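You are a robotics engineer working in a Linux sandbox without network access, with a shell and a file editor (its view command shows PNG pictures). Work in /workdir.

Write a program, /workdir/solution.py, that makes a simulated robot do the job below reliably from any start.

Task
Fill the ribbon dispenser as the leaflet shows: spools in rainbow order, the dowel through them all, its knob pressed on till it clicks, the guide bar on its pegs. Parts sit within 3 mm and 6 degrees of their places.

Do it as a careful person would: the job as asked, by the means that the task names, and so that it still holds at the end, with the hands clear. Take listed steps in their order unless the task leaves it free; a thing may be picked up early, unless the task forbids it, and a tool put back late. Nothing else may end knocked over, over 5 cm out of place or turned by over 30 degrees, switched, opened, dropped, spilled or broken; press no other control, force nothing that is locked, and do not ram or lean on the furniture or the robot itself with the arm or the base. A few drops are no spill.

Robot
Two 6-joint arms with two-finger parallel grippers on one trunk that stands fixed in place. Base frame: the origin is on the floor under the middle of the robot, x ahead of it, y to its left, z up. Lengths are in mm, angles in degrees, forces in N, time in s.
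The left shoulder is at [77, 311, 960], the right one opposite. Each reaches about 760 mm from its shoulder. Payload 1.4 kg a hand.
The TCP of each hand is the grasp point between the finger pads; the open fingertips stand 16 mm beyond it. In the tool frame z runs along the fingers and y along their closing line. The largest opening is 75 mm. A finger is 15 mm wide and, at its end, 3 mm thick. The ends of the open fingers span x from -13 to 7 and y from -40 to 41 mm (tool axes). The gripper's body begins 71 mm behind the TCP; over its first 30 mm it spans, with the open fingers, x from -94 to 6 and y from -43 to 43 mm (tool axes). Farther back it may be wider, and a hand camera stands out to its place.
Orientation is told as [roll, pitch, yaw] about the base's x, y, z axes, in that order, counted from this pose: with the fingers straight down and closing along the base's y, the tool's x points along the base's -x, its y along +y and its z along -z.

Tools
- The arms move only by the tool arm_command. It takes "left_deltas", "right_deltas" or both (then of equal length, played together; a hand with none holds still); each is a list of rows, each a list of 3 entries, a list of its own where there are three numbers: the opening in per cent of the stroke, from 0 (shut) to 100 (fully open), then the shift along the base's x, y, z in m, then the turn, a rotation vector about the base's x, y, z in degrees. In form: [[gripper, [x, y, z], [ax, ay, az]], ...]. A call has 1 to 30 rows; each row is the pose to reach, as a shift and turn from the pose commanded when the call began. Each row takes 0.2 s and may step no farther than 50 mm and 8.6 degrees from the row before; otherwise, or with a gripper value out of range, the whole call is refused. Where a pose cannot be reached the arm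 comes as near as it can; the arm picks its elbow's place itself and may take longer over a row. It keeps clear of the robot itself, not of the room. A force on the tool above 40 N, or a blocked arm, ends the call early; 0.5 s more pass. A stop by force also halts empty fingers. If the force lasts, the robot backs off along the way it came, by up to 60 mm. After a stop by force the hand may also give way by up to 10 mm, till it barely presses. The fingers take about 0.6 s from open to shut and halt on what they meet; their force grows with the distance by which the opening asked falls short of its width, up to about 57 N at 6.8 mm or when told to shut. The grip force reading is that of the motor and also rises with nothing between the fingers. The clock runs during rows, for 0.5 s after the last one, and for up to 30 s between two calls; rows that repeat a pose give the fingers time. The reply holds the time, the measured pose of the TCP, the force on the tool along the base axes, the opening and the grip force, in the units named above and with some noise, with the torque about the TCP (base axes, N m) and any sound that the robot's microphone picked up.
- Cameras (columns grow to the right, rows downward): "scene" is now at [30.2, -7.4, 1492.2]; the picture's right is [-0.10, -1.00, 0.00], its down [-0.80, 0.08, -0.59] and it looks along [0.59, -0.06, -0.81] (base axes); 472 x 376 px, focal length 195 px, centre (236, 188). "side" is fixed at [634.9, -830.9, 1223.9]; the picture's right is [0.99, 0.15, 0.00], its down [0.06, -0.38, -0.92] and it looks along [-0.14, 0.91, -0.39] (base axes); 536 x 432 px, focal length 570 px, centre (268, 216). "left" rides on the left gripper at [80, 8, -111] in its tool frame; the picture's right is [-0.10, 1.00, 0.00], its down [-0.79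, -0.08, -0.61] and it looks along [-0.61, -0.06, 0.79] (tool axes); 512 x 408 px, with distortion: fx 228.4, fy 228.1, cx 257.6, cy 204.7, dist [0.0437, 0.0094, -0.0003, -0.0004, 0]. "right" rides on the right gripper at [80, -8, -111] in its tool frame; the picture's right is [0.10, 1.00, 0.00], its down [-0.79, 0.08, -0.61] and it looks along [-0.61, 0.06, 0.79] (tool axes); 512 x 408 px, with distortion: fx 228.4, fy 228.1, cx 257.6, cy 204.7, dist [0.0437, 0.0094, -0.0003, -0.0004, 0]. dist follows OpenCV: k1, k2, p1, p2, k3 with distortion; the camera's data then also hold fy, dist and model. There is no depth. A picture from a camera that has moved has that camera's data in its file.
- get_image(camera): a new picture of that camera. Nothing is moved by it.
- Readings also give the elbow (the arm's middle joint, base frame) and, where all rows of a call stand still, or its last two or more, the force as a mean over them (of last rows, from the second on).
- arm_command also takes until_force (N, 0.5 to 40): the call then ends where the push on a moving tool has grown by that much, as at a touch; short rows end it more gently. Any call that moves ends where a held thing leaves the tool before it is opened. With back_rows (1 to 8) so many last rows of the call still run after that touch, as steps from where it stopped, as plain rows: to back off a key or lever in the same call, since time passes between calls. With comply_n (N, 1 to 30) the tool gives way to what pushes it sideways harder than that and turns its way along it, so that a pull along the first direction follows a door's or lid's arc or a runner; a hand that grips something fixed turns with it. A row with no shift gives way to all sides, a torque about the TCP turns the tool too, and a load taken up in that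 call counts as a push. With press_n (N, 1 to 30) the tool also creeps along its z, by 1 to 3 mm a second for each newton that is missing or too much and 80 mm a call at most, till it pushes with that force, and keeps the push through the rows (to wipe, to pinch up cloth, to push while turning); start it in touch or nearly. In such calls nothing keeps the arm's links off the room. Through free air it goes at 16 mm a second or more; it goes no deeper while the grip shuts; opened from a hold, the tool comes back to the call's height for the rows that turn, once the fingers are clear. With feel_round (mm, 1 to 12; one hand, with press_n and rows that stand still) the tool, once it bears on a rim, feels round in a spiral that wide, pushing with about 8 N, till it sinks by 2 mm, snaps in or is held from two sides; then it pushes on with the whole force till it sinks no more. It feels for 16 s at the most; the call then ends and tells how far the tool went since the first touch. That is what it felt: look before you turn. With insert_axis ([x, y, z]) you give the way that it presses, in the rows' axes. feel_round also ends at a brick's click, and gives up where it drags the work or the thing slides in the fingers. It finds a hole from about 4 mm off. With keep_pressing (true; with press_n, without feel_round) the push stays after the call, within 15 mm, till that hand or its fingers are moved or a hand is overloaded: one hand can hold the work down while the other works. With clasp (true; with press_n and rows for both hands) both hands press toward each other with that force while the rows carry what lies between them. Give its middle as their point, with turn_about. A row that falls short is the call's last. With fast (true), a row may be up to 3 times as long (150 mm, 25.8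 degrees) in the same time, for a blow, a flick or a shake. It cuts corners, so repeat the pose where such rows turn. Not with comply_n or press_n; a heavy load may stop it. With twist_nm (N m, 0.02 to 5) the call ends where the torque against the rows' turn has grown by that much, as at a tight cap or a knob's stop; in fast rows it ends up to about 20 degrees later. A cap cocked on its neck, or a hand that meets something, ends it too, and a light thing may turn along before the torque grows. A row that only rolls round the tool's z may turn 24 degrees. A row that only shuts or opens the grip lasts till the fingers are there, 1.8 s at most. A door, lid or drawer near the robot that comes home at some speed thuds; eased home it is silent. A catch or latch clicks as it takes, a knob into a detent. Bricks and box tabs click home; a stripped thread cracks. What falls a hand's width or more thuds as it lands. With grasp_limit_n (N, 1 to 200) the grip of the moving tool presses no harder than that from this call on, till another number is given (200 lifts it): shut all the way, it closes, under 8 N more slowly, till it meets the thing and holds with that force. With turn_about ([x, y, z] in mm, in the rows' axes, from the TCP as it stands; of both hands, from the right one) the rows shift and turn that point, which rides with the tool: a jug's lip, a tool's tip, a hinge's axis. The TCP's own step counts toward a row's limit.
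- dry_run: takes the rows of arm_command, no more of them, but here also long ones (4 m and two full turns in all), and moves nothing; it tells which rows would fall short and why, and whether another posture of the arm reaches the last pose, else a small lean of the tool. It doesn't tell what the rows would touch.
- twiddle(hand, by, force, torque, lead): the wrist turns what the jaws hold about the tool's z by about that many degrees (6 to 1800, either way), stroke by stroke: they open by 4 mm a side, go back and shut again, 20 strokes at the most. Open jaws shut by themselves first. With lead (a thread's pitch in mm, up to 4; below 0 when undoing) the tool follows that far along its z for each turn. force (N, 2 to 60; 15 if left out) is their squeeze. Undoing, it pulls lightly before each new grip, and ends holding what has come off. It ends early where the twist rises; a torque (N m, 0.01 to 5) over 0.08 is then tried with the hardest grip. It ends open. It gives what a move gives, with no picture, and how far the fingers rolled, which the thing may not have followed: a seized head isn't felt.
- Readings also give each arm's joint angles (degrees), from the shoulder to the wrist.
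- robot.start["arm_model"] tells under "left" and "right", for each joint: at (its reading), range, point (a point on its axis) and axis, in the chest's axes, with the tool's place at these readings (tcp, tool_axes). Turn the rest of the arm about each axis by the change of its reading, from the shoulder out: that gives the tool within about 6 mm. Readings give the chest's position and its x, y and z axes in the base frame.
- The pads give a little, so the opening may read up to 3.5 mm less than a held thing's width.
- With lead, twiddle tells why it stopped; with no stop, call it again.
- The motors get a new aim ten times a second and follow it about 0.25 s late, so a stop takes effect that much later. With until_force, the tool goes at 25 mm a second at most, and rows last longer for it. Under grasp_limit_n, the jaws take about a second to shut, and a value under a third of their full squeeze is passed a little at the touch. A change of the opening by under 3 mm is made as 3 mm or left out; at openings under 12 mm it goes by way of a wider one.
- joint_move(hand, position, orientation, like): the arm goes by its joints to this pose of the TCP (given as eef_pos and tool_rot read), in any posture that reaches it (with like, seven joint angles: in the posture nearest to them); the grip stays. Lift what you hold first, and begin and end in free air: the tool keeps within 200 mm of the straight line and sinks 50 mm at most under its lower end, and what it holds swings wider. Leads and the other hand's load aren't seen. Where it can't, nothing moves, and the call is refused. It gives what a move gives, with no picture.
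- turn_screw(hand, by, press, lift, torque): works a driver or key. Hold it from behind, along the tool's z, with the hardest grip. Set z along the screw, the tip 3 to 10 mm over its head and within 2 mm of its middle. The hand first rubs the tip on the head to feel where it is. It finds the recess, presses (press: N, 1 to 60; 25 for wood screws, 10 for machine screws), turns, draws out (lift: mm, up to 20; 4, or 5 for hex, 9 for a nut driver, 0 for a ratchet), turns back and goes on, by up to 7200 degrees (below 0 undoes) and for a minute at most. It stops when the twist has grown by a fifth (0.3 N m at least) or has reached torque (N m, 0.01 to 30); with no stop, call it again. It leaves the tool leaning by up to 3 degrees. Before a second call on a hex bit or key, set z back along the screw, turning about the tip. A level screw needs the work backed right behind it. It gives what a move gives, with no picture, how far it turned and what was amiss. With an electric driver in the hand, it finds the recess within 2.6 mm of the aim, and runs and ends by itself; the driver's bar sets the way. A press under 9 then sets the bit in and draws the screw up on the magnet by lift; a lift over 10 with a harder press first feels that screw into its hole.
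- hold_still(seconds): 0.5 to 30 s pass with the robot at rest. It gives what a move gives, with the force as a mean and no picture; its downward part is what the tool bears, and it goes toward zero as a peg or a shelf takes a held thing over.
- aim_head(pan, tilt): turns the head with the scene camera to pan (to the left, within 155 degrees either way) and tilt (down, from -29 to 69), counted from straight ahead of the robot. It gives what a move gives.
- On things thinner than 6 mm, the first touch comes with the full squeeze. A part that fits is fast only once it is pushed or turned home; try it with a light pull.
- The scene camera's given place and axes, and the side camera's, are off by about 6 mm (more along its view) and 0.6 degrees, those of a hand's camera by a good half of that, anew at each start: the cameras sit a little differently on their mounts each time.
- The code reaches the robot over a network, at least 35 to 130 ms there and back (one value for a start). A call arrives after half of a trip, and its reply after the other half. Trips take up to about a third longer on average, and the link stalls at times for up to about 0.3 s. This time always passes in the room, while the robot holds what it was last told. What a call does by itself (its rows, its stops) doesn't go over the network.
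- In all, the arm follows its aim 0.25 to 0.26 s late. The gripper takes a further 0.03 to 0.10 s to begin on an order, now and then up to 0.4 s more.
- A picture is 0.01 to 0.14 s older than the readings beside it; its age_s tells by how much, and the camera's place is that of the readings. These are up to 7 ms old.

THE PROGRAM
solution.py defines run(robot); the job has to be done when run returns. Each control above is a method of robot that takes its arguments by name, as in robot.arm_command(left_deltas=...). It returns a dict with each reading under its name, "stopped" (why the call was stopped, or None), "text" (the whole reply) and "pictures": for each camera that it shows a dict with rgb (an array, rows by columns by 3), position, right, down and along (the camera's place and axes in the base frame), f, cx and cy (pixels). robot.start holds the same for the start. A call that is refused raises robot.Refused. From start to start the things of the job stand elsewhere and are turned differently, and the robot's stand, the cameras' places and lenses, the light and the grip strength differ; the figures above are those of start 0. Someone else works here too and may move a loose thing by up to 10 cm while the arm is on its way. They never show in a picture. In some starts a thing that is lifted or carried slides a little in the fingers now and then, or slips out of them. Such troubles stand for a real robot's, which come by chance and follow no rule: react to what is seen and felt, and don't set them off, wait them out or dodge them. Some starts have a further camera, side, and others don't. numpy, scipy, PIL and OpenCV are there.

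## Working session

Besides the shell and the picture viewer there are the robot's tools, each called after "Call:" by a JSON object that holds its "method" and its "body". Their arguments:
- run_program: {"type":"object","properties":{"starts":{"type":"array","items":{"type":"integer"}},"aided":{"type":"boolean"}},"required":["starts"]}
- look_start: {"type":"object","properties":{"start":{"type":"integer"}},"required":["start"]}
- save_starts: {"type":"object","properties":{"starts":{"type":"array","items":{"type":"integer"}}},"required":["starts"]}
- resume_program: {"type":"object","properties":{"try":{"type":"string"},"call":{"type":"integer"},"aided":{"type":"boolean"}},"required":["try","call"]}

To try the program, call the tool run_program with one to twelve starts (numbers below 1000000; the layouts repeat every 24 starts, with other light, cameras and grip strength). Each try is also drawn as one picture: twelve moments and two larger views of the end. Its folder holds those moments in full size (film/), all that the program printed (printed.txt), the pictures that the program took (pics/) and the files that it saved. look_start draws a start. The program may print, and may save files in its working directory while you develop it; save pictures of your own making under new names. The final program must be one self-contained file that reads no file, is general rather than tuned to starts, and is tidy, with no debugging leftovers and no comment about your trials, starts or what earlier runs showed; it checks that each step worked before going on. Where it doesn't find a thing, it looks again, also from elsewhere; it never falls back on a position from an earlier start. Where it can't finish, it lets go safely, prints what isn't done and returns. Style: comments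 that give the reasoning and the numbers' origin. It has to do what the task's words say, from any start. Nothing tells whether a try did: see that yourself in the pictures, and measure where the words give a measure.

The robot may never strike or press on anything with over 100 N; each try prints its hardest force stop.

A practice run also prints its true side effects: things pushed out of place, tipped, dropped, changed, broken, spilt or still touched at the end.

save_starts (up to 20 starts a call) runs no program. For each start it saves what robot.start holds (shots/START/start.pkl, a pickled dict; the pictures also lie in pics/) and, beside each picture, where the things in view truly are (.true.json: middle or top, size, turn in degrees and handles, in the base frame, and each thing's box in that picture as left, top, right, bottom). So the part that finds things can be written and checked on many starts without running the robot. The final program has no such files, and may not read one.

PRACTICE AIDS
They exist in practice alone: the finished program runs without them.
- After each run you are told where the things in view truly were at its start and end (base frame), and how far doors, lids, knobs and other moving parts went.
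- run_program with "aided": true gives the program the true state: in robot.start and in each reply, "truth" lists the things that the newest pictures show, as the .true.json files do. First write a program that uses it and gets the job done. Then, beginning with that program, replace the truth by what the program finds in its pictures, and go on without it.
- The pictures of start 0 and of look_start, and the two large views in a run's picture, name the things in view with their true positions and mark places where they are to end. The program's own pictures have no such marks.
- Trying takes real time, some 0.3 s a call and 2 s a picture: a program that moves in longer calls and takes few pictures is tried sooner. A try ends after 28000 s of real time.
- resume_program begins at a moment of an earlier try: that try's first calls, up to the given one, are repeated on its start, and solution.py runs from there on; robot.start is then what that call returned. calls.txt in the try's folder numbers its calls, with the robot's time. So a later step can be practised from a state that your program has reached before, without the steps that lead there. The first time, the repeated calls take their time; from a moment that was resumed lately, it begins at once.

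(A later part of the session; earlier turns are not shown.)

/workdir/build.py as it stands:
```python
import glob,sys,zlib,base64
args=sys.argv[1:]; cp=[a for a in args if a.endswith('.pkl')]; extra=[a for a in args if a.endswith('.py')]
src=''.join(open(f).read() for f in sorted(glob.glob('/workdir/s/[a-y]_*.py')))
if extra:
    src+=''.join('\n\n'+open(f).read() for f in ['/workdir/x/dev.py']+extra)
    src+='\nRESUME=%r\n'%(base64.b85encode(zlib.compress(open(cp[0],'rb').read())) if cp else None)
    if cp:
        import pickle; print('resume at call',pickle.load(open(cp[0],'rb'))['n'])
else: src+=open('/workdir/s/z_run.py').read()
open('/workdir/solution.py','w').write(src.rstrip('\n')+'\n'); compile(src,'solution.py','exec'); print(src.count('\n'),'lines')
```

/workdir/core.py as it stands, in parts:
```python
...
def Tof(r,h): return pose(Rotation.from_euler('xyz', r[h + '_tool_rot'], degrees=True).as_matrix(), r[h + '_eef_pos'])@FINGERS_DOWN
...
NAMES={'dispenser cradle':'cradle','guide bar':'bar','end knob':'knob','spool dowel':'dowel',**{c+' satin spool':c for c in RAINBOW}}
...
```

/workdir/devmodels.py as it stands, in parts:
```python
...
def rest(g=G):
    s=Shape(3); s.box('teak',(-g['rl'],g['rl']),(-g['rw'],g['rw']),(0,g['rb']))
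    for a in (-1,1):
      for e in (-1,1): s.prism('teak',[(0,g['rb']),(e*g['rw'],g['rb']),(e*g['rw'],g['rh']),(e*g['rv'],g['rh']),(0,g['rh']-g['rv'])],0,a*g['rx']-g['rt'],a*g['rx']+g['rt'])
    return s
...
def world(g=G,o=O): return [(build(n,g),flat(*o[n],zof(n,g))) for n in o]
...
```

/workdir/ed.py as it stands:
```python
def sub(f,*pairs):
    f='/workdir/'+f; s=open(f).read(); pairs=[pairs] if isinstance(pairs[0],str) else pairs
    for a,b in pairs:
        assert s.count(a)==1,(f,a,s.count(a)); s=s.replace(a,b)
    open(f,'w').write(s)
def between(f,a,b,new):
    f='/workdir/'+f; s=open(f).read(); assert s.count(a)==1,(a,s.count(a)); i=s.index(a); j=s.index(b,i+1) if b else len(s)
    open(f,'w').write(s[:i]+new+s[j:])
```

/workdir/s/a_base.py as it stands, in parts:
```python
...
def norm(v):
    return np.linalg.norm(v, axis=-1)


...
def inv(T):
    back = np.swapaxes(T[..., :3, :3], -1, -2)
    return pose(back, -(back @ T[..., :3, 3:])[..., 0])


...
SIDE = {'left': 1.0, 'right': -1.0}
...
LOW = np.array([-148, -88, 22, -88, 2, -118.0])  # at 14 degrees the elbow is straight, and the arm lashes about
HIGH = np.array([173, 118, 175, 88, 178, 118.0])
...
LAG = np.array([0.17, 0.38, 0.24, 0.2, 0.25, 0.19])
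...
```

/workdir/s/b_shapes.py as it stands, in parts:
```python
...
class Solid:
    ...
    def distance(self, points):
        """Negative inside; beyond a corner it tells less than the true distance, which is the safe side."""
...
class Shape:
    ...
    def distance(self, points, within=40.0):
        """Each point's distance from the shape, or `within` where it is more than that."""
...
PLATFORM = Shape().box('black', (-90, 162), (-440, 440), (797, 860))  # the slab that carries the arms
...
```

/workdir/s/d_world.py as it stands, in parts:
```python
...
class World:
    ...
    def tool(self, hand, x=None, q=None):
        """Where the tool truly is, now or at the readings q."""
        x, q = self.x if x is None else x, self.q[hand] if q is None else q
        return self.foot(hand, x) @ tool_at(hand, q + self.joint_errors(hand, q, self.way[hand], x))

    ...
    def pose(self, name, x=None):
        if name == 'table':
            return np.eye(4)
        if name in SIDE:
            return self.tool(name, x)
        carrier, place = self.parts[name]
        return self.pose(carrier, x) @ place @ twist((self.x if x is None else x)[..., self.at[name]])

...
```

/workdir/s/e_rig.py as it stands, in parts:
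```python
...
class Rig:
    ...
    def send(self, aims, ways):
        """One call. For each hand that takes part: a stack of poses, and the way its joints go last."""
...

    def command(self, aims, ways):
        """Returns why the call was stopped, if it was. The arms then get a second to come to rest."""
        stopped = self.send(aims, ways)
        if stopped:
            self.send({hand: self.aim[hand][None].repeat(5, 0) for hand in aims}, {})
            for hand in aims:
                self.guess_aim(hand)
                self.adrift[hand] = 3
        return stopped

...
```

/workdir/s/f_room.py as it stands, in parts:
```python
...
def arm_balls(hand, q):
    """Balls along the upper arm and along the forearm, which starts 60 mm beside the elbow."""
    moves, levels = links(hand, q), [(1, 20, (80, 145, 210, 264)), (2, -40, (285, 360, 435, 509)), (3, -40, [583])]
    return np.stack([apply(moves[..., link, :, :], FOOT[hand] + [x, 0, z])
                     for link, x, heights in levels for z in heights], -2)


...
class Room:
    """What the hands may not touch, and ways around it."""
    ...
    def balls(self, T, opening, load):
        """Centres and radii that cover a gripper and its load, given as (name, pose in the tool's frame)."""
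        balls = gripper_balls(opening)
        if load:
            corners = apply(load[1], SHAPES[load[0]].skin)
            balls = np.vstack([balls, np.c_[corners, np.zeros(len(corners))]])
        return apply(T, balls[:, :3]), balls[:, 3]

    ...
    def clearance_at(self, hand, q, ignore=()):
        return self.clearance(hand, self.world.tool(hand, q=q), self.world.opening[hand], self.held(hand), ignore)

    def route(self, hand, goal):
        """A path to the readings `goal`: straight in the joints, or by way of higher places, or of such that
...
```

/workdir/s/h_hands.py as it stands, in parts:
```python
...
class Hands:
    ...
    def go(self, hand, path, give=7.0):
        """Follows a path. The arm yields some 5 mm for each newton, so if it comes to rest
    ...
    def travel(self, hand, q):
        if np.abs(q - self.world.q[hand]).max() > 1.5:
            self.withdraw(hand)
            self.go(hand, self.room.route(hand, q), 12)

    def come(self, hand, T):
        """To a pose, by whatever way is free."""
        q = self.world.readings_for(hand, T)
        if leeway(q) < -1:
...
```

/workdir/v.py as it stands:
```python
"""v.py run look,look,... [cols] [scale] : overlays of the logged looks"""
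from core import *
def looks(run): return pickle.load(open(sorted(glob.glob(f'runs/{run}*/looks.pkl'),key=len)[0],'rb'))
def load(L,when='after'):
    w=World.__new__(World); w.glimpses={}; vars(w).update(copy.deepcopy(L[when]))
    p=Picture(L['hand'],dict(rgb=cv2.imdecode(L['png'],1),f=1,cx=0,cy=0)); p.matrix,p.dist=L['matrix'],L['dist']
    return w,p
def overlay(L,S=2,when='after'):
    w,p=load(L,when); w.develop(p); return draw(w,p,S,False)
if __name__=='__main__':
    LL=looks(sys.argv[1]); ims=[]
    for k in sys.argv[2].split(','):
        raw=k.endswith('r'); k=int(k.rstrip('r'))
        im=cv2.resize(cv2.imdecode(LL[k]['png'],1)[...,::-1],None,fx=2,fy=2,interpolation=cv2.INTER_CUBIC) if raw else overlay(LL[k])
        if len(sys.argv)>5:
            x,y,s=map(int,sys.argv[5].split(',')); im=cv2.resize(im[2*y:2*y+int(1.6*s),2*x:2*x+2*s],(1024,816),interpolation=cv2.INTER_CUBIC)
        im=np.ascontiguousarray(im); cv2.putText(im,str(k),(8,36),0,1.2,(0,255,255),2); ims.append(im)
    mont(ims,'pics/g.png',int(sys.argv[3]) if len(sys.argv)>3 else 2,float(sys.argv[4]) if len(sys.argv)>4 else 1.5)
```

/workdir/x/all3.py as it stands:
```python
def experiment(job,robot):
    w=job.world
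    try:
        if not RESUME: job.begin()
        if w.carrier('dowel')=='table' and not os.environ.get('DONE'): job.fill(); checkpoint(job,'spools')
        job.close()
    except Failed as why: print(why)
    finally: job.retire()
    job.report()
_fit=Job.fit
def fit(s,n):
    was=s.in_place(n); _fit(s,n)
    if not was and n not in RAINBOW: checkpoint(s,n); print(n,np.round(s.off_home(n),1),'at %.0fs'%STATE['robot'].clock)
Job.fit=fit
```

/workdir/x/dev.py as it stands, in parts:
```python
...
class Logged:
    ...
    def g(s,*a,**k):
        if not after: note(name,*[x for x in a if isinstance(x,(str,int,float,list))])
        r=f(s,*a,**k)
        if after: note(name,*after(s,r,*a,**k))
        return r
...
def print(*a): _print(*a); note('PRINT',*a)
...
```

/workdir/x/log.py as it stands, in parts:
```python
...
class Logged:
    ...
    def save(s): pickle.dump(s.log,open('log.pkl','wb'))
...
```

View /workdir/pics/g.png

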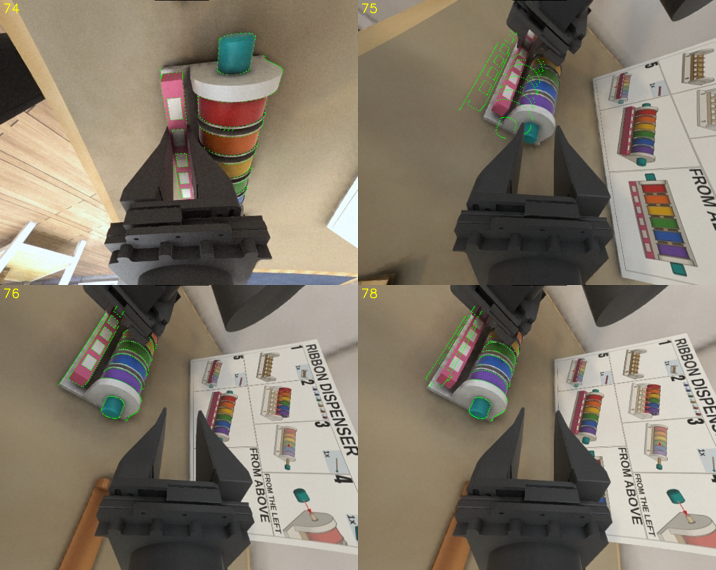

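```bash
cd /workdir; export OMP_NUM_THREADS=1; ls runs/022_start108/pics | wc -l; ls runs/022_start108/pics | sed -n 150,165p; cat > /tmp/q.py <<'E'
from v import *
log=pickle.load(open('runs/022_start108/log.pkl','rb'))
for n,f,kw,r in log:
    if 232<=n<=259:
        if f=='arm_command': print(n,list(kw),len(list(kw.values())[0]),r['clock'],np.array(r['right_joint angles']),np.array(r['right_wrist_force']),r['right_torque'])
        else: print(n,f,kw,[k for k in r if k not in('text','truth','stopped')][:4], r.get('right_joint angles'))
M=pickle.load(open('runs/022_start108/moves.pkl','rb'))
for m in M:
    if m['hand']=='right' and 215<=m['n']<=260: print(m['n'],m['rows'],m['cmd'],m['q'],m['way'])
E
python3 - < /tmp/q.py
```

```text
216
266_left.png
272_left.json
272_left.png
274_left.json
274_left.png
276_right.json
276_right.png
278_right.json
278_right.png
279_left.json
279_left.png
280_right.json
280_right.png
281_left.json
281_left.png
282_right.json
232 get_image {'camera': 'left'} ['taken'] None
233 ['right_deltas'] 18 570.1 [13.6 80.8  0.  34.2 54.7 23.2 61.8] [-3.5 -1.   0.7] [0.01, -0.01, 0.0]
234 get_image {'camera': 'right'} ['taken'] None
235 ['right_deltas'] 6 576.8 [13.3 73.7  0.  45.8 34.6 22.9 70.9] [ 1.8  0.8 -0.2] [-0.02, -0.03, 0.01]
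236 get_image {'camera': 'right'} ['taken'] None
237 get_image {'camera': 'left'} ['taken'] None
238 get_image {'camera': 'right'} ['taken'] None
239 get_image {'camera': 'left'} ['taken'] None
240 get_image {'camera': 'right'} ['taken'] None
241 ['left_deltas'] 8 588.7 [13.3 73.6  0.  46.2 34.3 22.9 71.1] [ 1.4  0.1 -0.3] [0.0, -0.02, 0.01]
242 get_image {'camera': 'left'} ['taken'] None
243 ['left_deltas'] 29 597.7 [13.3 73.6  0.  46.4 34.3 22.9 71.1] [ 1.4  0.4 -0.1] [-0.01, -0.02, 0.0]
244 ['left_deltas'] 20 602.3 [13.3 73.6  0.  46.4 34.3 22.9 71.1] [ 0.7 -0.7 -0.3] [0.01, 0.0, 0.02]
245 get_image {'camera': 'left'} ['taken'] None
246 get_image {'camera': 'right'} ['taken'] None
247 ['left_deltas'] 5 607.5 [13.3 73.5  0.  46.5 34.3 22.9 71.1] [ 0.9  0.8 -1.2] [-0.02, -0.01, -0.01]
248 get_image {'camera': 'left'} ['taken'] None
249 ['left_deltas'] 29 616.4 [13.3 73.5  0.  46.5 34.3 22.8 71.1] [-0.2  0.3  0. ] [-0.03, 0.01, -0.01]
250 ['left_deltas'] 20 621.0 [13.3 73.5  0.  46.6 34.3 22.8 71.1] [ 1.2 -0.8 -0.6] [0.01, 0.01, 0.0]
251 get_image {'camera': 'left'} ['taken'] None
252 get_image {'camera': 'right'} ['taken'] None
253 ['left_deltas'] 5 626.8 [13.3 73.5  0.  46.6 34.3 22.8 71.1] [ 0.9  1.  -0.2] [0.03, 0.03, 0.0]
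254 get_image {'camera': 'left'} ['taken'] None
255 ['left_deltas'] 29 634.6 [13.3 73.5  0.  46.6 34.2 22.8 71.1] [1.5 0.3 0.3] [-0.01, 0.03, 0.03]
256 ['left_deltas'] 20 639.2 [13.3 73.4  0.  46.6 34.2 22.8 71.1] [ 1.4 -0.3  0. ] [-0.01, -0.03, 0.03]
257 get_image {'camera': 'left'} ['taken'] None
258 ['right_deltas'] 5 643.4 [ 7.5 69.4  0.  50.4 31.6 18.7 73.4] [ 0.1 -0.3  0.2] [-0.04, -0.01, -0.02]
259 get_image {'camera': 'right'} ['taken'] None
218 8 [15.83 49.39 94.4   3.13 49.97 91.06] [16.08 49.99 94.    2.83 50.13 91.48] [-1. -1.  1.  1. -1. -1.]
220 20 [ -9.46 -11.67 105.89  85.5   90.25  -9.48] [ -9.01 -11.31 105.45  85.82  90.2   -8.91] [-1.   -0.84  1.   -1.    1.   -1.  ]
233 18 [13.8  80.28 35.76 53.77 22.86 62.27] [13.63 81.04 33.8  55.11 23.26 61.66] [ 1.  1. -1. -1. -1.  1.]
235 6 [13.18 72.86 46.98 34.19 22.79 71.02] [13.31 73.73 45.66 34.62 22.83 70.95] [-1. -1.  1. -1. -1.  1.]
258 5 [ 7.23 68.79 50.46 31.58 18.2  73.16] [ 7.48 69.52 50.14 31.88 18.67 73.23] [-1. -1.  1. -1. -1.  1.]
```

```bash
cd /workdir; export OMP_NUM_THREADS=1; cat s/f_room.py; cat > /tmp/q.py <<'E'
from v import *
LL=looks('022_start108')
for k in (75,76,89):
    w,p=load(LL[k],'before'); q=w.q['right']; T=w.tool('right')
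    print(k,'tool',T[:3,3].round(0),'z',T[:3,2].round(2),'x',T[:3,0].round(2)); print(arm_balls('right',q).round(0)[::2].tolist())
log=pickle.load(open('runs/022_start108/log.pkl','rb'))
seen={}
for n,f,kw,r in log:
    for t in r.get('truth',[]):
        if t['name'] not in NAMES if 'NAMES' in dir() else 'spool' not in t['name'] or 'holder' in t['name']:
            key=(t['name'],tuple(np.round(np.array(t['centre'])/3)),t['yaw']//3)
            if key not in seen and t['name'] not in('guide bar','end knob','dispenser cradle'): seen[key]=1; print(n,t['name'],t['centre'],t['yaw'],t['size'])
E
python3 - < /tmp/q.py; ls runs/022_start108/film
```

```text
# ----------------------------------------------------------------------------------------- room

ARM_RADIUS = 45.0
# The robot keeps clear of itself by a coarser model. It refuses rows that bring the arms' middle lines within
# 130 mm, such a line within some 75 of a finger and 114 of a camera, or the grippers within some 35.
ARM_BERTH = 65.0
MARGINS = {'platform': 5, 'left': 35, 'right': 35}
# An idle hand waits in front of its own shoulder, well above the table.
PARKED = {hand: joints_at(hand, moved(FINGERS_DOWN, [230, 335 * side, 1020])) for hand, side in SIDE.items()}


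def arm_balls(hand, q):
    """Balls along the upper arm and along the forearm, which starts 60 mm beside the elbow."""
    moves, levels = links(hand, q), [(1, 20, (80, 145, 210, 264)), (2, -40, (285, 360, 435, 509)), (3, -40, [583])]
    return np.stack([apply(moves[..., link, :, :], FOOT[hand] + [x, 0, z])
                     for link, x, heights in levels for z in heights], -2)


def paced(hand, path, mm=38.0, degrees=7.0):
    """Rows along a finely sampled path, evenly fast but for a soft start and end. Near the stretch the shoulder and
    elbow turn far for a short way, and from 4 degrees a row they set the arm swinging by a centimetre and more."""
    poses = tool_at(hand, path)
    steps = np.max([norm(np.diff(poses[:, :3, 3], axis=0)) / mm, norm(turn_of(inv(poses[:-1]) @ poses[1:])) / degrees,
                    np.abs(np.diff(path[:, 1:3], axis=0)).max(1) / max(mm / 6, 2.4)], 0)
    along = np.r_[0, np.cumsum(steps + 1e-9)]
    count = int(np.ceil(along[-1] + 2)) if along[-1] > 1 else 1
    pace = np.minimum(np.minimum(np.arange(count) + 1, count - np.arange(count)), 3)
    return np.transpose([np.interp(along[-1] * np.cumsum(pace) / pace.sum(), along, joint) for joint in path.T])


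class Room:
    """What the hands may not touch, and ways around it."""

    def __init__(self, world):
        self.world = world
        # The room's walls, the leaflet and other people's things have no model. The arms keep to the convex
        # space around what is surely free: where the hands began, the robot's platform, the space in front
        # of it well above the table, and the space around the parts.
        began = [apply(world.tool(hand), gripper_balls(STROKE)[:, :3]) for hand in SIDE]
        front = [(x, y, z) for x, z in ((-90, TABLE_Z), (480, TABLE_Z + 190)) for y in (-380, 380)]
        self.free, self.walls, self.admitted = np.vstack([*began, front]), None, {}
        self.ground = np.zeros((0, 2))  # where parts have stood; the table between them is known to be there
        self.widen(PLATFORM.corners, 0, 0)

    def widen(self, points, low=50, high=80):
        """The space widens upward, as the leaflet leans back; but a wall may stand 90 mm from a part."""
        ring = turns(Z, range(0, 360, 45))[:, :3, 0]
        more = [(points[:, None] + radius * ring + up * Z).reshape(-1, 3) for radius, up in ((low, -20), (high, 70))]
        corners = np.vstack([self.free, *more])
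        hull = ConvexHull(np.vstack([corners, corners * [1, 1, 0] + 2000 * Z]))
        self.free, self.walls = hull.points[hull.vertices], np.unique(hull.equations.round(4), axis=0)

    def supposing(self, name, state):
        """This room with an arm at other readings, or with a part at another pose on the table."""
        room = copy.copy(self)
        room.world, room.admitted = self.world.fork(), dict(self.admitted)
        if name in SIDE:
            room.world.q[name] = state
        else:
            room.world.put(name, 'table', state, spread(1, 1))
            room.admit(name)
        return room

    def admit(self, name):
        """There is room around a part, and for the dowel and the knob to come at the cradle's ends."""
        T, corners = self.world.pose(name), SHAPES[name].corners
        if norm(T[:3, 3] - self.admitted.get(name, 0)) > 15:
            self.admitted[name] = T[:3, 3]
            box = list(itertools.product(*zip(corners.min(0), corners.max(0))))
            self.widen(apply(T, box + [(340, 11, 37), (200, 50, 37), (-230, 50, 37)] * (name == 'cradle')))
            self.ground = np.vstack([self.ground, apply(T, box)[:, :2]])

    def inland(self, points):
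        """How far points lie within the known part of the table."""
        borders = ConvexHull(self.ground).equations
        return -(points[..., :2] @ borders[:, :2].T + borders[:, 2]).max(-1)

    def spacing(self, name, T, ignore=()):
        """How far a part would be from the other things on the table, at each of a stack of poses."""
        points, own = apply(T, SHAPES[name].skin[::2]), (name, *SIDE, *ignore)
        return np.min([shape.distance(apply(inv(place), points), 80).min(-1)
                       for key, (shape, place) in self.world.scene().items()
                       if key not in own and self.world.carrier(key) not in own], 0)

    def balls(self, T, opening, load):
        """Centres and radii that cover a gripper and its load, given as (name, pose in the tool's frame)."""
        balls = gripper_balls(opening)
        if load:
            corners = apply(load[1], SHAPES[load[0]].skin)
            balls = np.vstack([balls, np.c_[corners, np.zeros(len(corners))]])
        return apply(T, balls[:, :3]), balls[:, 3]

    def held(self, hand):
        name = self.world.load(hand)
        return name and (name, self.world.between(hand, name))

    def clearance(self, hand, T, opening, load=None, ignore=(), enough=30.0):
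        """The least distance from anything, for each of a stack of tool poses; told up to `enough`."""
        world, other = self.world, OTHER[hand]
        centres, radii = self.balls(T, opening, load)
        outer = np.flatnonzero(radii + (np.arange(len(radii)) % 11 == 0))  # the big balls and a sample of the points
        arm = arm_balls(hand, joints_at(hand, T))
        gaps = [centres[..., 2] - radii - TABLE_Z]
        for middles, radius in ((centres[:, outer], radii[outer]), (arm[:, 3::2], ARM_RADIUS)):
            gaps.append(20 - radius - (middles @ self.walls[:, :3].T + self.walls[:, 3]).max(-1))
        low, high = (centres - radii[:, None]).min(1) - enough, (centres + radii[:, None]).max(1) + enough
        for name, (shape, place) in world.scene().items():
            corners = apply(place, shape.corners)
            margin = MARGINS.get(name, 0)
            near = ((low < corners.max(0) + margin) & (high > corners.min(0) - margin)).all(1)
            if near.any() and name not in (hand, *ignore) and world.carrier(name) not in (hand, *ignore):
                gaps.append(np.full((len(T), 1), enough))
                gap = shape.distance(apply(inv(place), centres[near]), enough + radii + margin) - radii
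                gaps[-1][near, 0] = gap.min(1) - margin
        # Where an arm reaches across, its elbow comes down to the edge of the platform.
        gaps.append(PLATFORM.distance(arm, enough + ARM_BERTH) - ARM_BERTH)
        if other not in ignore:
            theirs, sizes = self.balls(world.tool(other), world.opening[other], None)
            gaps += [norm(arm - centre) - 1.5 * size - 75
                     for i, (centre, size) in enumerate(zip(theirs, sizes)) if size or i % 11 == 0]
            for centre in arm_balls(other, world.q[other]):
                gaps += [norm(centres[:, outer] - centre) - 1.5 * radii[outer] - 75, norm(arm - centre) - 2 * ARM_BERTH]
        return np.minimum(np.min([gap.min(-1) for gap in gaps], 0), enough)

    def clearance_at(self, hand, q, ignore=()):
        return self.clearance(hand, self.world.tool(hand, q=q), self.world.opening[hand], self.held(hand), ignore)

    def route(self, hand, goal):
        """A path to the readings `goal`: straight in the joints, or by way of higher places, or of such that
        a random search finds."""
        world, start = self.world, self.world.q[hand]
        ends = self.clearance_at(hand, np.array([start, goal]))

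        def raised(q, by):
            T = world.tool(hand, q=q)
            inward = unit(FOOT[hand] - T[:3, 3]) * [by / 3, by / 3, 0]
            return np.clip(world.readings_for(hand, moved(T, by * Z + inward)), LOW, HIGH)

        def rated(first, last, via=None):
            stops = np.array([start, first, (first + last) / 2 if via is None else via, last, goal])
            path = np.vstack([np.linspace(a, b, int(np.abs(b - a).max() / 2) + 2) for a, b in zip(stops, stops[1:])])
            # A path needs 20 mm of room, but near its ends no more than they have.
            places = tool_at(hand, path)[:, :3, 3]
            need = np.minimum(20, np.min([ends[i] - 2 + 0.3 * norm(places - places[i]) for i in (0, -1)], 0))
            lack = np.maximum(need - self.clearance_at(hand, path), 0)
            return lack.max() + 0.05 * lack.sum(), lack.max(), stops, path

        best = rated(start, goal)
        lifts = [(30, 30), (70, 0), (0, 70), (70, 70), (140, 140), (30, 30), (100, 100)]
        for i in range(150):
            if best[1] <= i / 25:
                break
            if i < len(lifts):
                trial = rated(raised(start, lifts[i][0]), raised(goal, lifts[i][1]), PARKED[hand] if i > 4 else None)
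            else:
                change = world.random.normal(0, world.random.choice([4, 10, 25]), (3, 6))
                change *= world.random.random((3, 1)) < 0.6
                trial = rated(*np.clip(best[2][[1, 3, 2]] + change, LOW, HIGH))
            best = min(best, trial, key=lambda rating: rating[0])
        if best[1] > 12:
            raise Failed(f'the {hand} hand has no free way')
        return paced(hand, best[3])

    def views(self, hand, target, near, far):
        """Postures in which the target stands in the part of the picture that the fingers leave clear."""
        world, count = self.world, 12000
        aside = world.random.uniform([-0.5, -0.35, 1], [-0.1, 0.35, 1], (count, 3))
        sight = LENS[hand][:3, 3] + unit(aside) * world.random.uniform(near, far, (count, 1))
        T = pose(Rotation.random(count, world.random).as_matrix(), target) @ shift(-sight)
        T = T[(T[:, 2, 2] < 0.1) & (leeway(joints_at(hand, T)) > 3)]
        q = world.readings_for(hand, T)
        return q[leeway(q) > 3][:500]


75 tool [533. -32. 846.] z [-0.15  0.91 -0.38] x [-0.64  0.2   0.74]
[[156.0, -277.0, 972.0], [281.0, -246.0, 993.0], [376.0, -223.0, 1047.0], [508.0, -191.0, 984.0], [586.0, -172.0, 880.0]]
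76 tool [553. -27. 866.] z [-0.05  0.94 -0.35] x [-0.71  0.21  0.67]
[[154.0, -278.0, 982.0], [276.0, -249.0, 1019.0], [373.0, -226.0, 1076.0], [500.0, -196.0, 1002.0], [594.0, -174.0, 899.0]]
89 tool [572. -77. 901.] z [ 0.03  0.96 -0.27] x [-0.7   0.22  0.68]
[[154.0, -288.0, 988.0], [275.0, -272.0, 1033.0], [373.0, -259.0, 1094.0], [502.0, -242.0, 1020.0], [601.0, -229.0, 918.0]]
1 spool holder [400.0, 310.0, 749.0] -57.0 [156.0, 52.0, 17.0]
1 grooved post [507.0, -548.0, 814.0] -79.0 [18.0, 18.0, 136.0]
1 grooved post [558.0, -538.0, 814.0] -79.0 [18.0, 18.0, 136.0]
1 grooved post [609.0, -528.0, 814.0] -79.0 [18.0, 18.0, 136.0]
1 post stand [583.0, -533.0, 751.0] 11.0 [200.0, 52.0, 22.0]
1 spool holder [523.0, -226.0, 749.0] -60.0 [156.0, 52.0, 17.0]
4 ribbon dispenser leaflet [766.0, 182.0, 873.0] -64.0 [420.0, 193.0, 265.0]
6 dowel rest [603.0, -114.0, 751.0] -76.0 [130.0, 32.0, 22.0]
8 grooved post [660.0, -518.0, 814.0] -79.0 [18.0, 18.0, 136.0]
134 dowel rest [604.0, -114.0, 751.0] -75.0 [130.0, 32.0, 22.0]
00_0s.png
01_36s.png
02_64s.png
03_109s.png
04_137s.png
05_180s.png
06_225s.png
07_286s.png
08_358s.png
09_499s.png
10_616s.png
11_741s.png
```

```bash
cd /workdir; export OMP_NUM_THREADS=1; cat > /tmp/q.py <<'E'
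from v import *
LL=looks('022_start108')
for k in (75,76,89):
    w,p=load(LL[k],'before'); st=pickle.load(open('runs/022_start108/cp_end.pkl','rb')); room=Room.__new__(Room); vars(room).update(st['room'],world=w)
    q=w.q['right']; T=w.tool('right'); a=arm_balls('right',q)
    print(k,'clear',room.clearance_at('right',q[None]),'platform',PLATFORM.distance(a,200).round(0),'left q',w.q['left'].round(0))
    c,r=room.balls(T,w.opening['right'],None); c2,r2=room.balls(w.tool('left'),w.opening['left'],None)
    print('  grippers',(norm(c[:,None]-c2)-r[:,None]-r2).min().round(1),'low',(c[:,2]-r).min().round(0), 'arm-arm',norm(a[:,None]-arm_balls('left',w.q['left'])).min().round(0))
print(LOW,HIGH,PLATFORM.corners.min(0),PLATFORM.corners.max(0))
E
python3 - < /tmp/q.py; python3 -c "
from PIL import Image
im=Image.open('runs/022_start108/film/10_616s.png'); print(im.size); im.resize((im.width*2,im.height*2),Image.BICUBIC).save('pics/g.png')" && echo ok
```

```text
75 clear [26.04] platform [112. 123. 133. 171. 200. 200. 200. 200. 200.] left q [ 27.  48.  82.  51.  90. -46.]
  grippers 71.8 low 771.0 arm-arm 297.0
76 clear [30.] platform [122. 141. 159. 174. 200. 200. 200. 200. 200.] left q [ 27.  48.  82.  51.  90. -46.]
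  grippers 75.1 low 792.0 arm-arm 299.0
89 clear [30.] platform [128. 151. 173. 192. 200. 200. 200. 200. 200.] left q [ 27.  51.  78.  52.  91. -47.]
  grippers 118.1 low 820.0 arm-arm 337.0
[-148.  -88.   22.  -88.    2. -118.] [173. 118. 175.  88. 178. 118.] [ -90. -440.  797.] [162. 440. 860.]
(640, 400)
ok
```

View /workdir/pics/g.png

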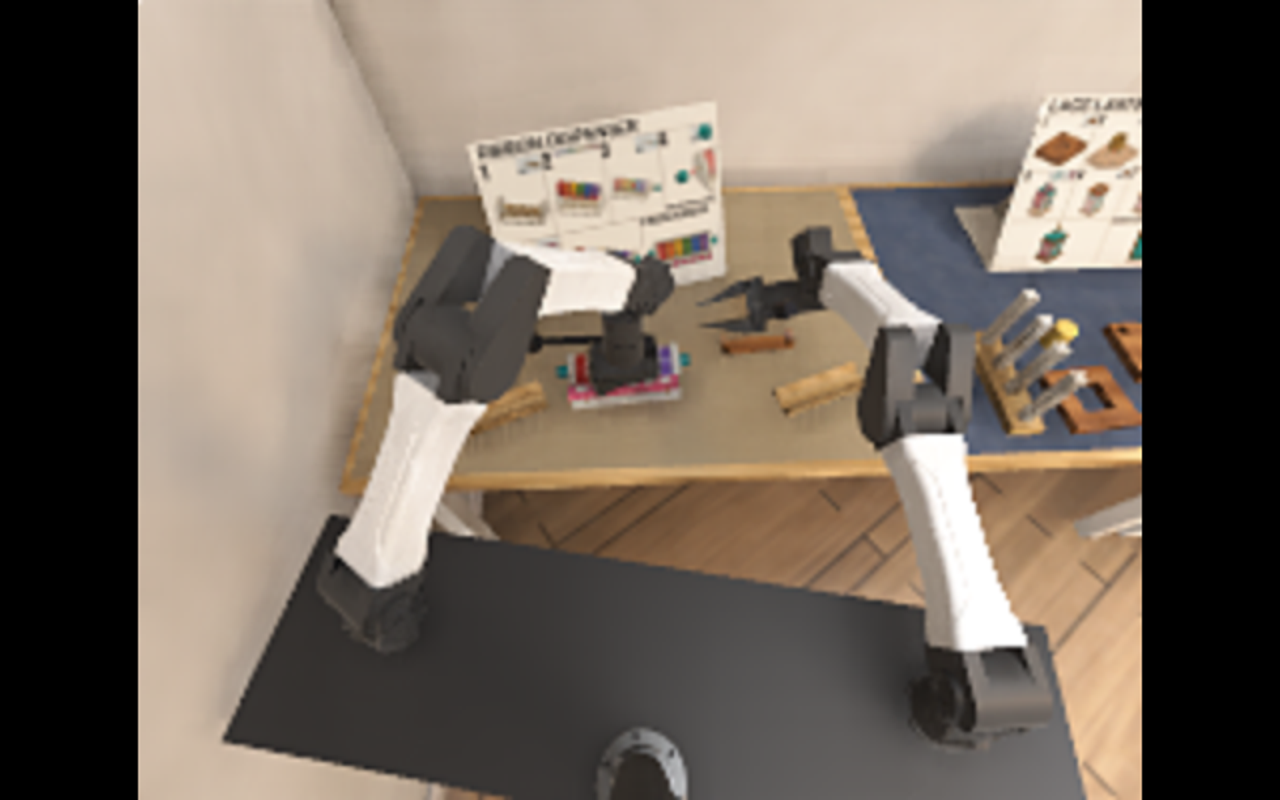

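```bash
cd /workdir; export OMP_NUM_THREADS=1; cat runs/022_start108/pics/276_right.json; echo; sed -n 36,59p s/c_picture.py; grep -n "def arm_moved" -A22 s/d_world.py; grep -n "^LAG\|^STIFF\|^LENS" -A1 s/*.py; cat > /tmp/q.py <<'E'
from v import *
import json,re
rows=[]
for d in sorted(glob.glob('runs/022_start*/')+glob.glob('runs/021_start*/')):
    log=pickle.load(open(d+'log.pkl','rb')); M={(m['n'],m['hand']):m for m in pickle.load(open(d+'moves.pkl','rb'))}
    js=sorted(glob.glob(d+'pics/*.json'),key=lambda f:int(os.path.basename(f).split('_')[0])); js=[j for j in js if not os.path.basename(j).startswith('000') and 'true' not in j]
    gi=[l for l in log if l[1]=='get_image']
    if len(js)!=len(gi): print(d,len(js),len(gi)); continue
    txt={int(l.split()[0]):l for l in open(d+'log.txt',errors='ignore') if 'look#' in l}
    last=None; k=0; mv={}; devs={h:[] for h in SIDE}; R=[]
    for n,f,kw,r in log:
        if f=='arm_command':
            last=r; ln=n
            for h in SIDE:
                if (n,h) in M: mv[h]=M[n,h]
        elif f=='get_image':
            j=json.load(open(js[k])); k+=1; h=kw['camera']
            if last is None: continue
            C=pose(np.transpose([j['right'],j['down'],j['along']]),j['position']); mount=inv(Tof(last,h))@C
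            m=mv.get(h); res=(m['cmd']-LAG*m['way']-m['q']) if m is not None and not m['load'] else np.zeros(6)
            sur=max([int(x) for x in re.findall(r'!(\d+)',txt.get(n,''))]+[0])
            R.append([d[5:-1],n,h,mount,res,sur,m is not None and m['n']==n-1,np.array(last[h+'_joint angles']),j.get('age_s')])
    for h in SIDE:
        ms=np.array([r[3] for r in R if r[2]==h]); ref=np.median(ms,0)
        for r in R:
            if r[2]==h: r[3]=(norm((r[3]-ref)[:3,3]),np.degrees(np.abs((r[3]-ref)[:3,:3]).max()))
    rows+=R
pickle.dump(rows,open('/tmp/rows.pkl','wb'))
dev=np.array([r[3] for r in rows]); res=np.array([np.abs(r[4]).max() for r in rows]); sur=np.array([r[5] for r in rows]); fresh=np.array([r[6] for r in rows])
print(len(rows),'dev mm pct',np.percentile(dev[:,0],[50,75,90,95,99,100]),'deg',np.percentile(dev[:,1],[50,75,90,95,99,100]))
for lo,hi in ((0,.3),(.3,.6),(.6,1),(1,2),(2,4),(4,99)):
    m=(dev[:,0]>=lo)&(dev[:,0]<hi); print('dev',lo,hi,m.sum(),'fresh %.2f'%fresh[m].mean(),'surprised %.2f'%(sur[m]>0).mean(),'>30: %.2f'%(sur[m]>30).mean())
for lo,hi in ((0,.3),(.3,.6),(.6,1),(1,2),(2,99)):
    m=(res>=lo)&(res<hi)&fresh; print('res',lo,hi,m.sum(),'dev %.2f'%dev[m,0].mean(),'surprised %.2f'%(sur[m]>0).mean(),'>30: %.2f'%(sur[m]>30).mean())
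for r in sorted(rows,key=lambda r:-r[3][0])[:14]: print(r[0],r[1],r[2],np.round(r[3],1),r[4].round(1),r[5],r[6],r[7][[1,3]],r[8])
E
python3 - < /tmp/q.py
```

```text
{"position": [487.6, -100.0, 942.0], "right": [0.6571, 0.3846, 0.6483], "down": [0.676, -0.6812, -0.2809], "along": [0.3336, 0.6228, -0.7076], "f": 228.4, "cx": 257.6, "cy": 204.7, "fy": 228.1, "dist": [0.0437, 0.0094, -0.0003, -0.0004, 0], "model": "radial", "age_s": 0.129}
    """A hand camera's picture. Points and rays are in the camera's frame."""

    def __init__(self, hand, data):
        self.hand, self.rgb = hand, data['rgb'].astype(np.float32)
        self.size = np.array(self.rgb.shape[1::-1])
        # The given centre counts from the first pixel's corner, OpenCV from its middle.
        self.matrix = np.diag([data['f'], data.get('fy', data['f']), 1.0])
        self.matrix[:2, 2] = data['cx'] - 0.5, data['cy'] - 0.5
        self.dist = np.array(data.get('dist', np.zeros(5)), float)
        self.chroma = self.light = self.blind = None

    def project(self, points):
        x, y = np.moveaxis(np.clip(points[..., :2] / np.maximum(points[..., 2:], 1), -3, 3), -1, 0)
        k1, k2, p1, p2, k3 = self.dist
        r2 = x * x + y * y
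        grow = 1 + r2 * (k1 + r2 * (k2 + r2 * k3))
        bent = np.stack([x * grow + 2 * p1 * x * y + p2 * (r2 + 2 * x * x),
                         y * grow + p1 * (r2 + 2 * y * y) + 2 * p2 * x * y], -1)
        return bent * np.diag(self.matrix)[:2] + self.matrix[:2, 2]

    def rays(self, uv):
        xy = cv2.undistortPoints(np.array(uv, float).reshape(-1, 1, 2), self.matrix, self.dist).reshape(-1, 2)
        return unit(np.c_[xy, np.ones(len(xy))])

173:    def arm_moved(self, hand, q, way):
174-        """What was learnt of the drift fades as the joints go on: half of it in some 10 degrees."""
175-        at, kept = self.at[hand, 'drift'], np.exp(-norm(q - self.q[hand]) / 30 - np.abs(way - self.way[hand]) / 8)
176-        self.x[at] *= kept
177-        self.P[at] *= kept[:, None]
178-        self.P[:, at] *= kept
179-        self.P[at, at] += np.diag((1 - kept ** 2) * np.square(ARM_ERRORS['drift']))
180-        self.q[hand], self.way[hand] = q, way
181-
182-    # Learning from a picture.
183-
184-    def linearise(self, place):
185-        """A pose that is given as a function of the state, and how the state moves it along its own axes."""
186-        places = place(self.x + np.vstack([np.zeros_like(self.x), 1e-4 * np.eye(len(self.x))]))
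187-        return places[0], twist_of(inv(places[0]) @ places[1:]).T / 1e-4
188-
189-    def doubt(self, place):
190-        """The covariance of the position of such a pose."""
191-        J = self.linearise(place)[1][:3]
192-        return J @ self.P @ J.T
193-
194-    def pin(self, place, within):
195-        """Learns that such a pose lies at the origin, to within so many mm along each axis."""
s/a_base.py:128:LENS = {hand: turn(5.6 * side * Z, [80.3, 8 * side, -111.1]) @ turn(-37.75 * Y) @ turn(90 * Z)
s/a_base.py-129-        for hand, side in SIDE.items()}
--
s/a_base.py:131:LAG = np.array([0.17, 0.38, 0.24, 0.2, 0.25, 0.19])
s/a_base.py-132-# A joint's torque for each degree that it is held off its command (N m), from the readings under a push.
s/a_base.py:133:STIFFNESS = np.radians([80, 80, 80, 10, 10, 10])
s/a_base.py-134-
2569 dev mm pct [0.46 0.73 1.33 1.76 2.97 3.51] deg [0.06 0.08 0.11 0.13 0.18 0.3 ]
dev 0 0.3 638 fresh 0.87 surprised 0.13 >30: 0.02
dev 0.3 0.6 1055 fresh 0.88 surprised 0.14 >30: 0.01
dev 0.6 1 470 fresh 0.83 surprised 0.16 >30: 0.02
dev 1 2 309 fresh 0.80 surprised 0.13 >30: 0.03
dev 2 4 97 fresh 0.79 surprised 0.14 >30: 0.03
dev 4 99 0 fresh nan surprised nan >30: nan
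res 0 0.3 1239 dev 0.59 surprised 0.15 >30: 0.02
res 0.3 0.6 684 dev 0.67 surprised 0.14 >30: 0.02
res 0.6 1 205 dev 0.64 surprised 0.14 >30: 0.03
res 1 2 62 dev 0.61 surprised 0.16 >30: 0.06
res 2 99 8 dev 0.45 surprised 0.25 >30: 0.00
022_start111 127 right [3.5 0.1] [0. 0. 0. 0. 0. 0.] 0 True [73.9 55.2] 0.041
021_start84 66 right [3.5 0.1] [-0.2 -0.  -0.5  0.4 -0.1 -0. ] 0 True [47.7 89.7] 0.033
022_start105 140 right [3.3 0.1] [0. 0. 0. 0. 0. 0.] 0 True [60.3 67.8] 0.044
022_start105 123 right [3.2 0. ] [0. 0. 0. 0. 0. 0.] 0 True [61.  61.8] 0.031
021_start84 110 right [3.2 0.1] [0. 0. 0. 0. 0. 0.] 0 True [58.  57.1] 0.048
021_start84 26 right [3.2 0. ] [ 0.  -0.2  0.1 -0.4  0.1 -0.1] 0 True [57.6 58. ] 0.041
022_start105 121 right [3.1 0. ] [0. 0. 0. 0. 0. 0.] 0 True [57.9 58.5] 0.042
021_start84 117 right [3.1 0.1] [-0.   0.1 -0.7  0.3 -0.1 -0.2] 0 True [52.3 52.9] 0.044
022_start105 130 right [3.1 0. ] [-0.2 -0.1 -0.2  0.  -0.1  0. ] 0 True [54.3 61.5] 0.022
021_start84 108 right [3.1 0.1] [0. 0. 0. 0. 0. 0.] 0 True [56.9 50.4] 0.018
022_start105 25 right [3.1 0.1] [ 0.1 -0.   0.2 -0.1  0.1  0. ] 0 True [59.8 54.5] 0.043
021_start86 112 right [3.1 0.1] [0. 0. 0. 0. 0. 0.] 0 True [60.5 55.5] 0.042
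022_start105 132 right [3.1 0. ] [ 0.1  0.1 -0.1 -0.1 -0.   0. ] 0 True [68.1 71.8] 0.037
022_start105 145 right [3.  0.1] [0. 0. 0. 0. 0. 0.] 0 True [62.9 70.1] 0.033<stdin>:32: RuntimeWarning: Mean of empty slice.
numpy/_core/_methods.py:144: RuntimeWarning: invalid value encountered in scalar divide
  ret = ret.dtype.type(ret / rcount)
```

```bash
cd /workdir; export OMP_NUM_THREADS=1; cat > /tmp/q.py <<'E'
import pickle,numpy as np
rows=pickle.load(open('/tmp/rows.pkl','rb'))
res=np.array([np.abs(r[4][:3]).max() for r in rows]); sur=np.array([r[5] for r in rows]); fresh=np.array([r[6] for r in rows]); el=np.array([r[7][3] for r in rows]); sh=np.array([r[7][1] for r in rows])
for lo,hi in ((0,40),(40,50),(50,60),(60,75),(75,90),(90,180)):
    m=(el>=lo)&(el<hi)&fresh; f=m&(res>0); print('elbow',lo,hi,m.sum(),'res pct',np.percentile(res[f],[50,90,100]).round(2),'surprised %.2f'%(sur[m]>0).mean(),'>30: %.2f'%(sur[m]>30).mean())
for lo,hi in ((-90,20),(20,40),(40,55),(55,70),(70,180)):
    m=(sh>=lo)&(sh<hi)&fresh; f=m&(res>0); print('shoulder',lo,hi,m.sum(),'res pct',np.percentile(res[f],[50,90,100]).round(2),'surprised %.2f'%(sur[m]>0).mean(),'>30: %.2f'%(sur[m]>30).mean())
E
python3 - < /tmp/q.py
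```

```text
elbow 0 40 59 res pct [0.55 1.36 2.2 ] surprised 0.19 >30: 0.05
elbow 40 50 229 res pct [0.46 1.16 3.14] surprised 0.14 >30: 0.02
elbow 50 60 348 res pct [0.34 0.91 2.11] surprised 0.15 >30: 0.01
elbow 60 75 427 res pct [0.29 0.72 2.47] surprised 0.13 >30: 0.02
elbow 75 90 353 res pct [0.27 0.56 1.04] surprised 0.16 >30: 0.03
elbow 90 180 782 res pct [0.25 0.53 1.88] surprised 0.15 >30: 0.02
shoulder -90 20 263 res pct [0.28 0.52 1.27] surprised 0.10 >30: 0.01
shoulder 20 40 558 res pct [0.25 0.58 1.45] surprised 0.16 >30: 0.02
shoulder 40 55 641 res pct [0.28 0.75 2.52] surprised 0.17 >30: 0.02
shoulder 55 70 665 res pct [0.35 0.97 3.14] surprised 0.13 >30: 0.01
shoulder 70 180 71 res pct [0.3  1.12 2.2 ] surprised 0.10 >30: 0.06
```

```bash
cd /workdir; export OMP_NUM_THREADS=1; cat > /tmp/q.py <<'E'
from ed import *
sub('s/e_rig.py',
 ('''    def command(self, aims, ways):
        """Returns why the call was stopped, if it was. The arms then get a second to come to rest."""
        stopped = self.send(aims, ways)
        if stopped:
            self.send({hand: self.aim[hand][None].repeat(5, 0) for hand in aims}, {})
''','''    def rest(self, hands):
        """Gives the arms a second to come to rest."""
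        self.send({hand: self.aim[hand][None].repeat(5, 0) for hand in hands}, {})

    def command(self, aims, ways):
        """Returns why the call was stopped, if it was."""
        stopped = self.send(aims, ways)
        if stopped:
            self.rest(aims)
'''))
sub('s/h_hands.py',('''            self.go(hand, self.room.route(hand, q), 12)
''','''            self.go(hand, self.room.route(hand, q), 12)
            # Near the stretch, or twice its friction's band off its aim, the arm may still be swinging.
            if q[2] < 50 or np.abs(q - self.world.q[hand])[:3].max() > 0.8:
                self.rig.rest([hand])
'''))
E
python3 - < /tmp/q.py; DONE=6 timeout 300 python3 fake.py 12 x/all3.py | tail -5; rm -rf old/s_024; cp -r s old/s_024; python3 build.py x/all3.py
```

```text
dowel [1.1 0. ] at 108s
knob [0. 0.] at 232s
bar [2. 0.] at 293s
The dispenser is filled.
sim 302s real 45s calls 129 wall 77
2710 lines
```

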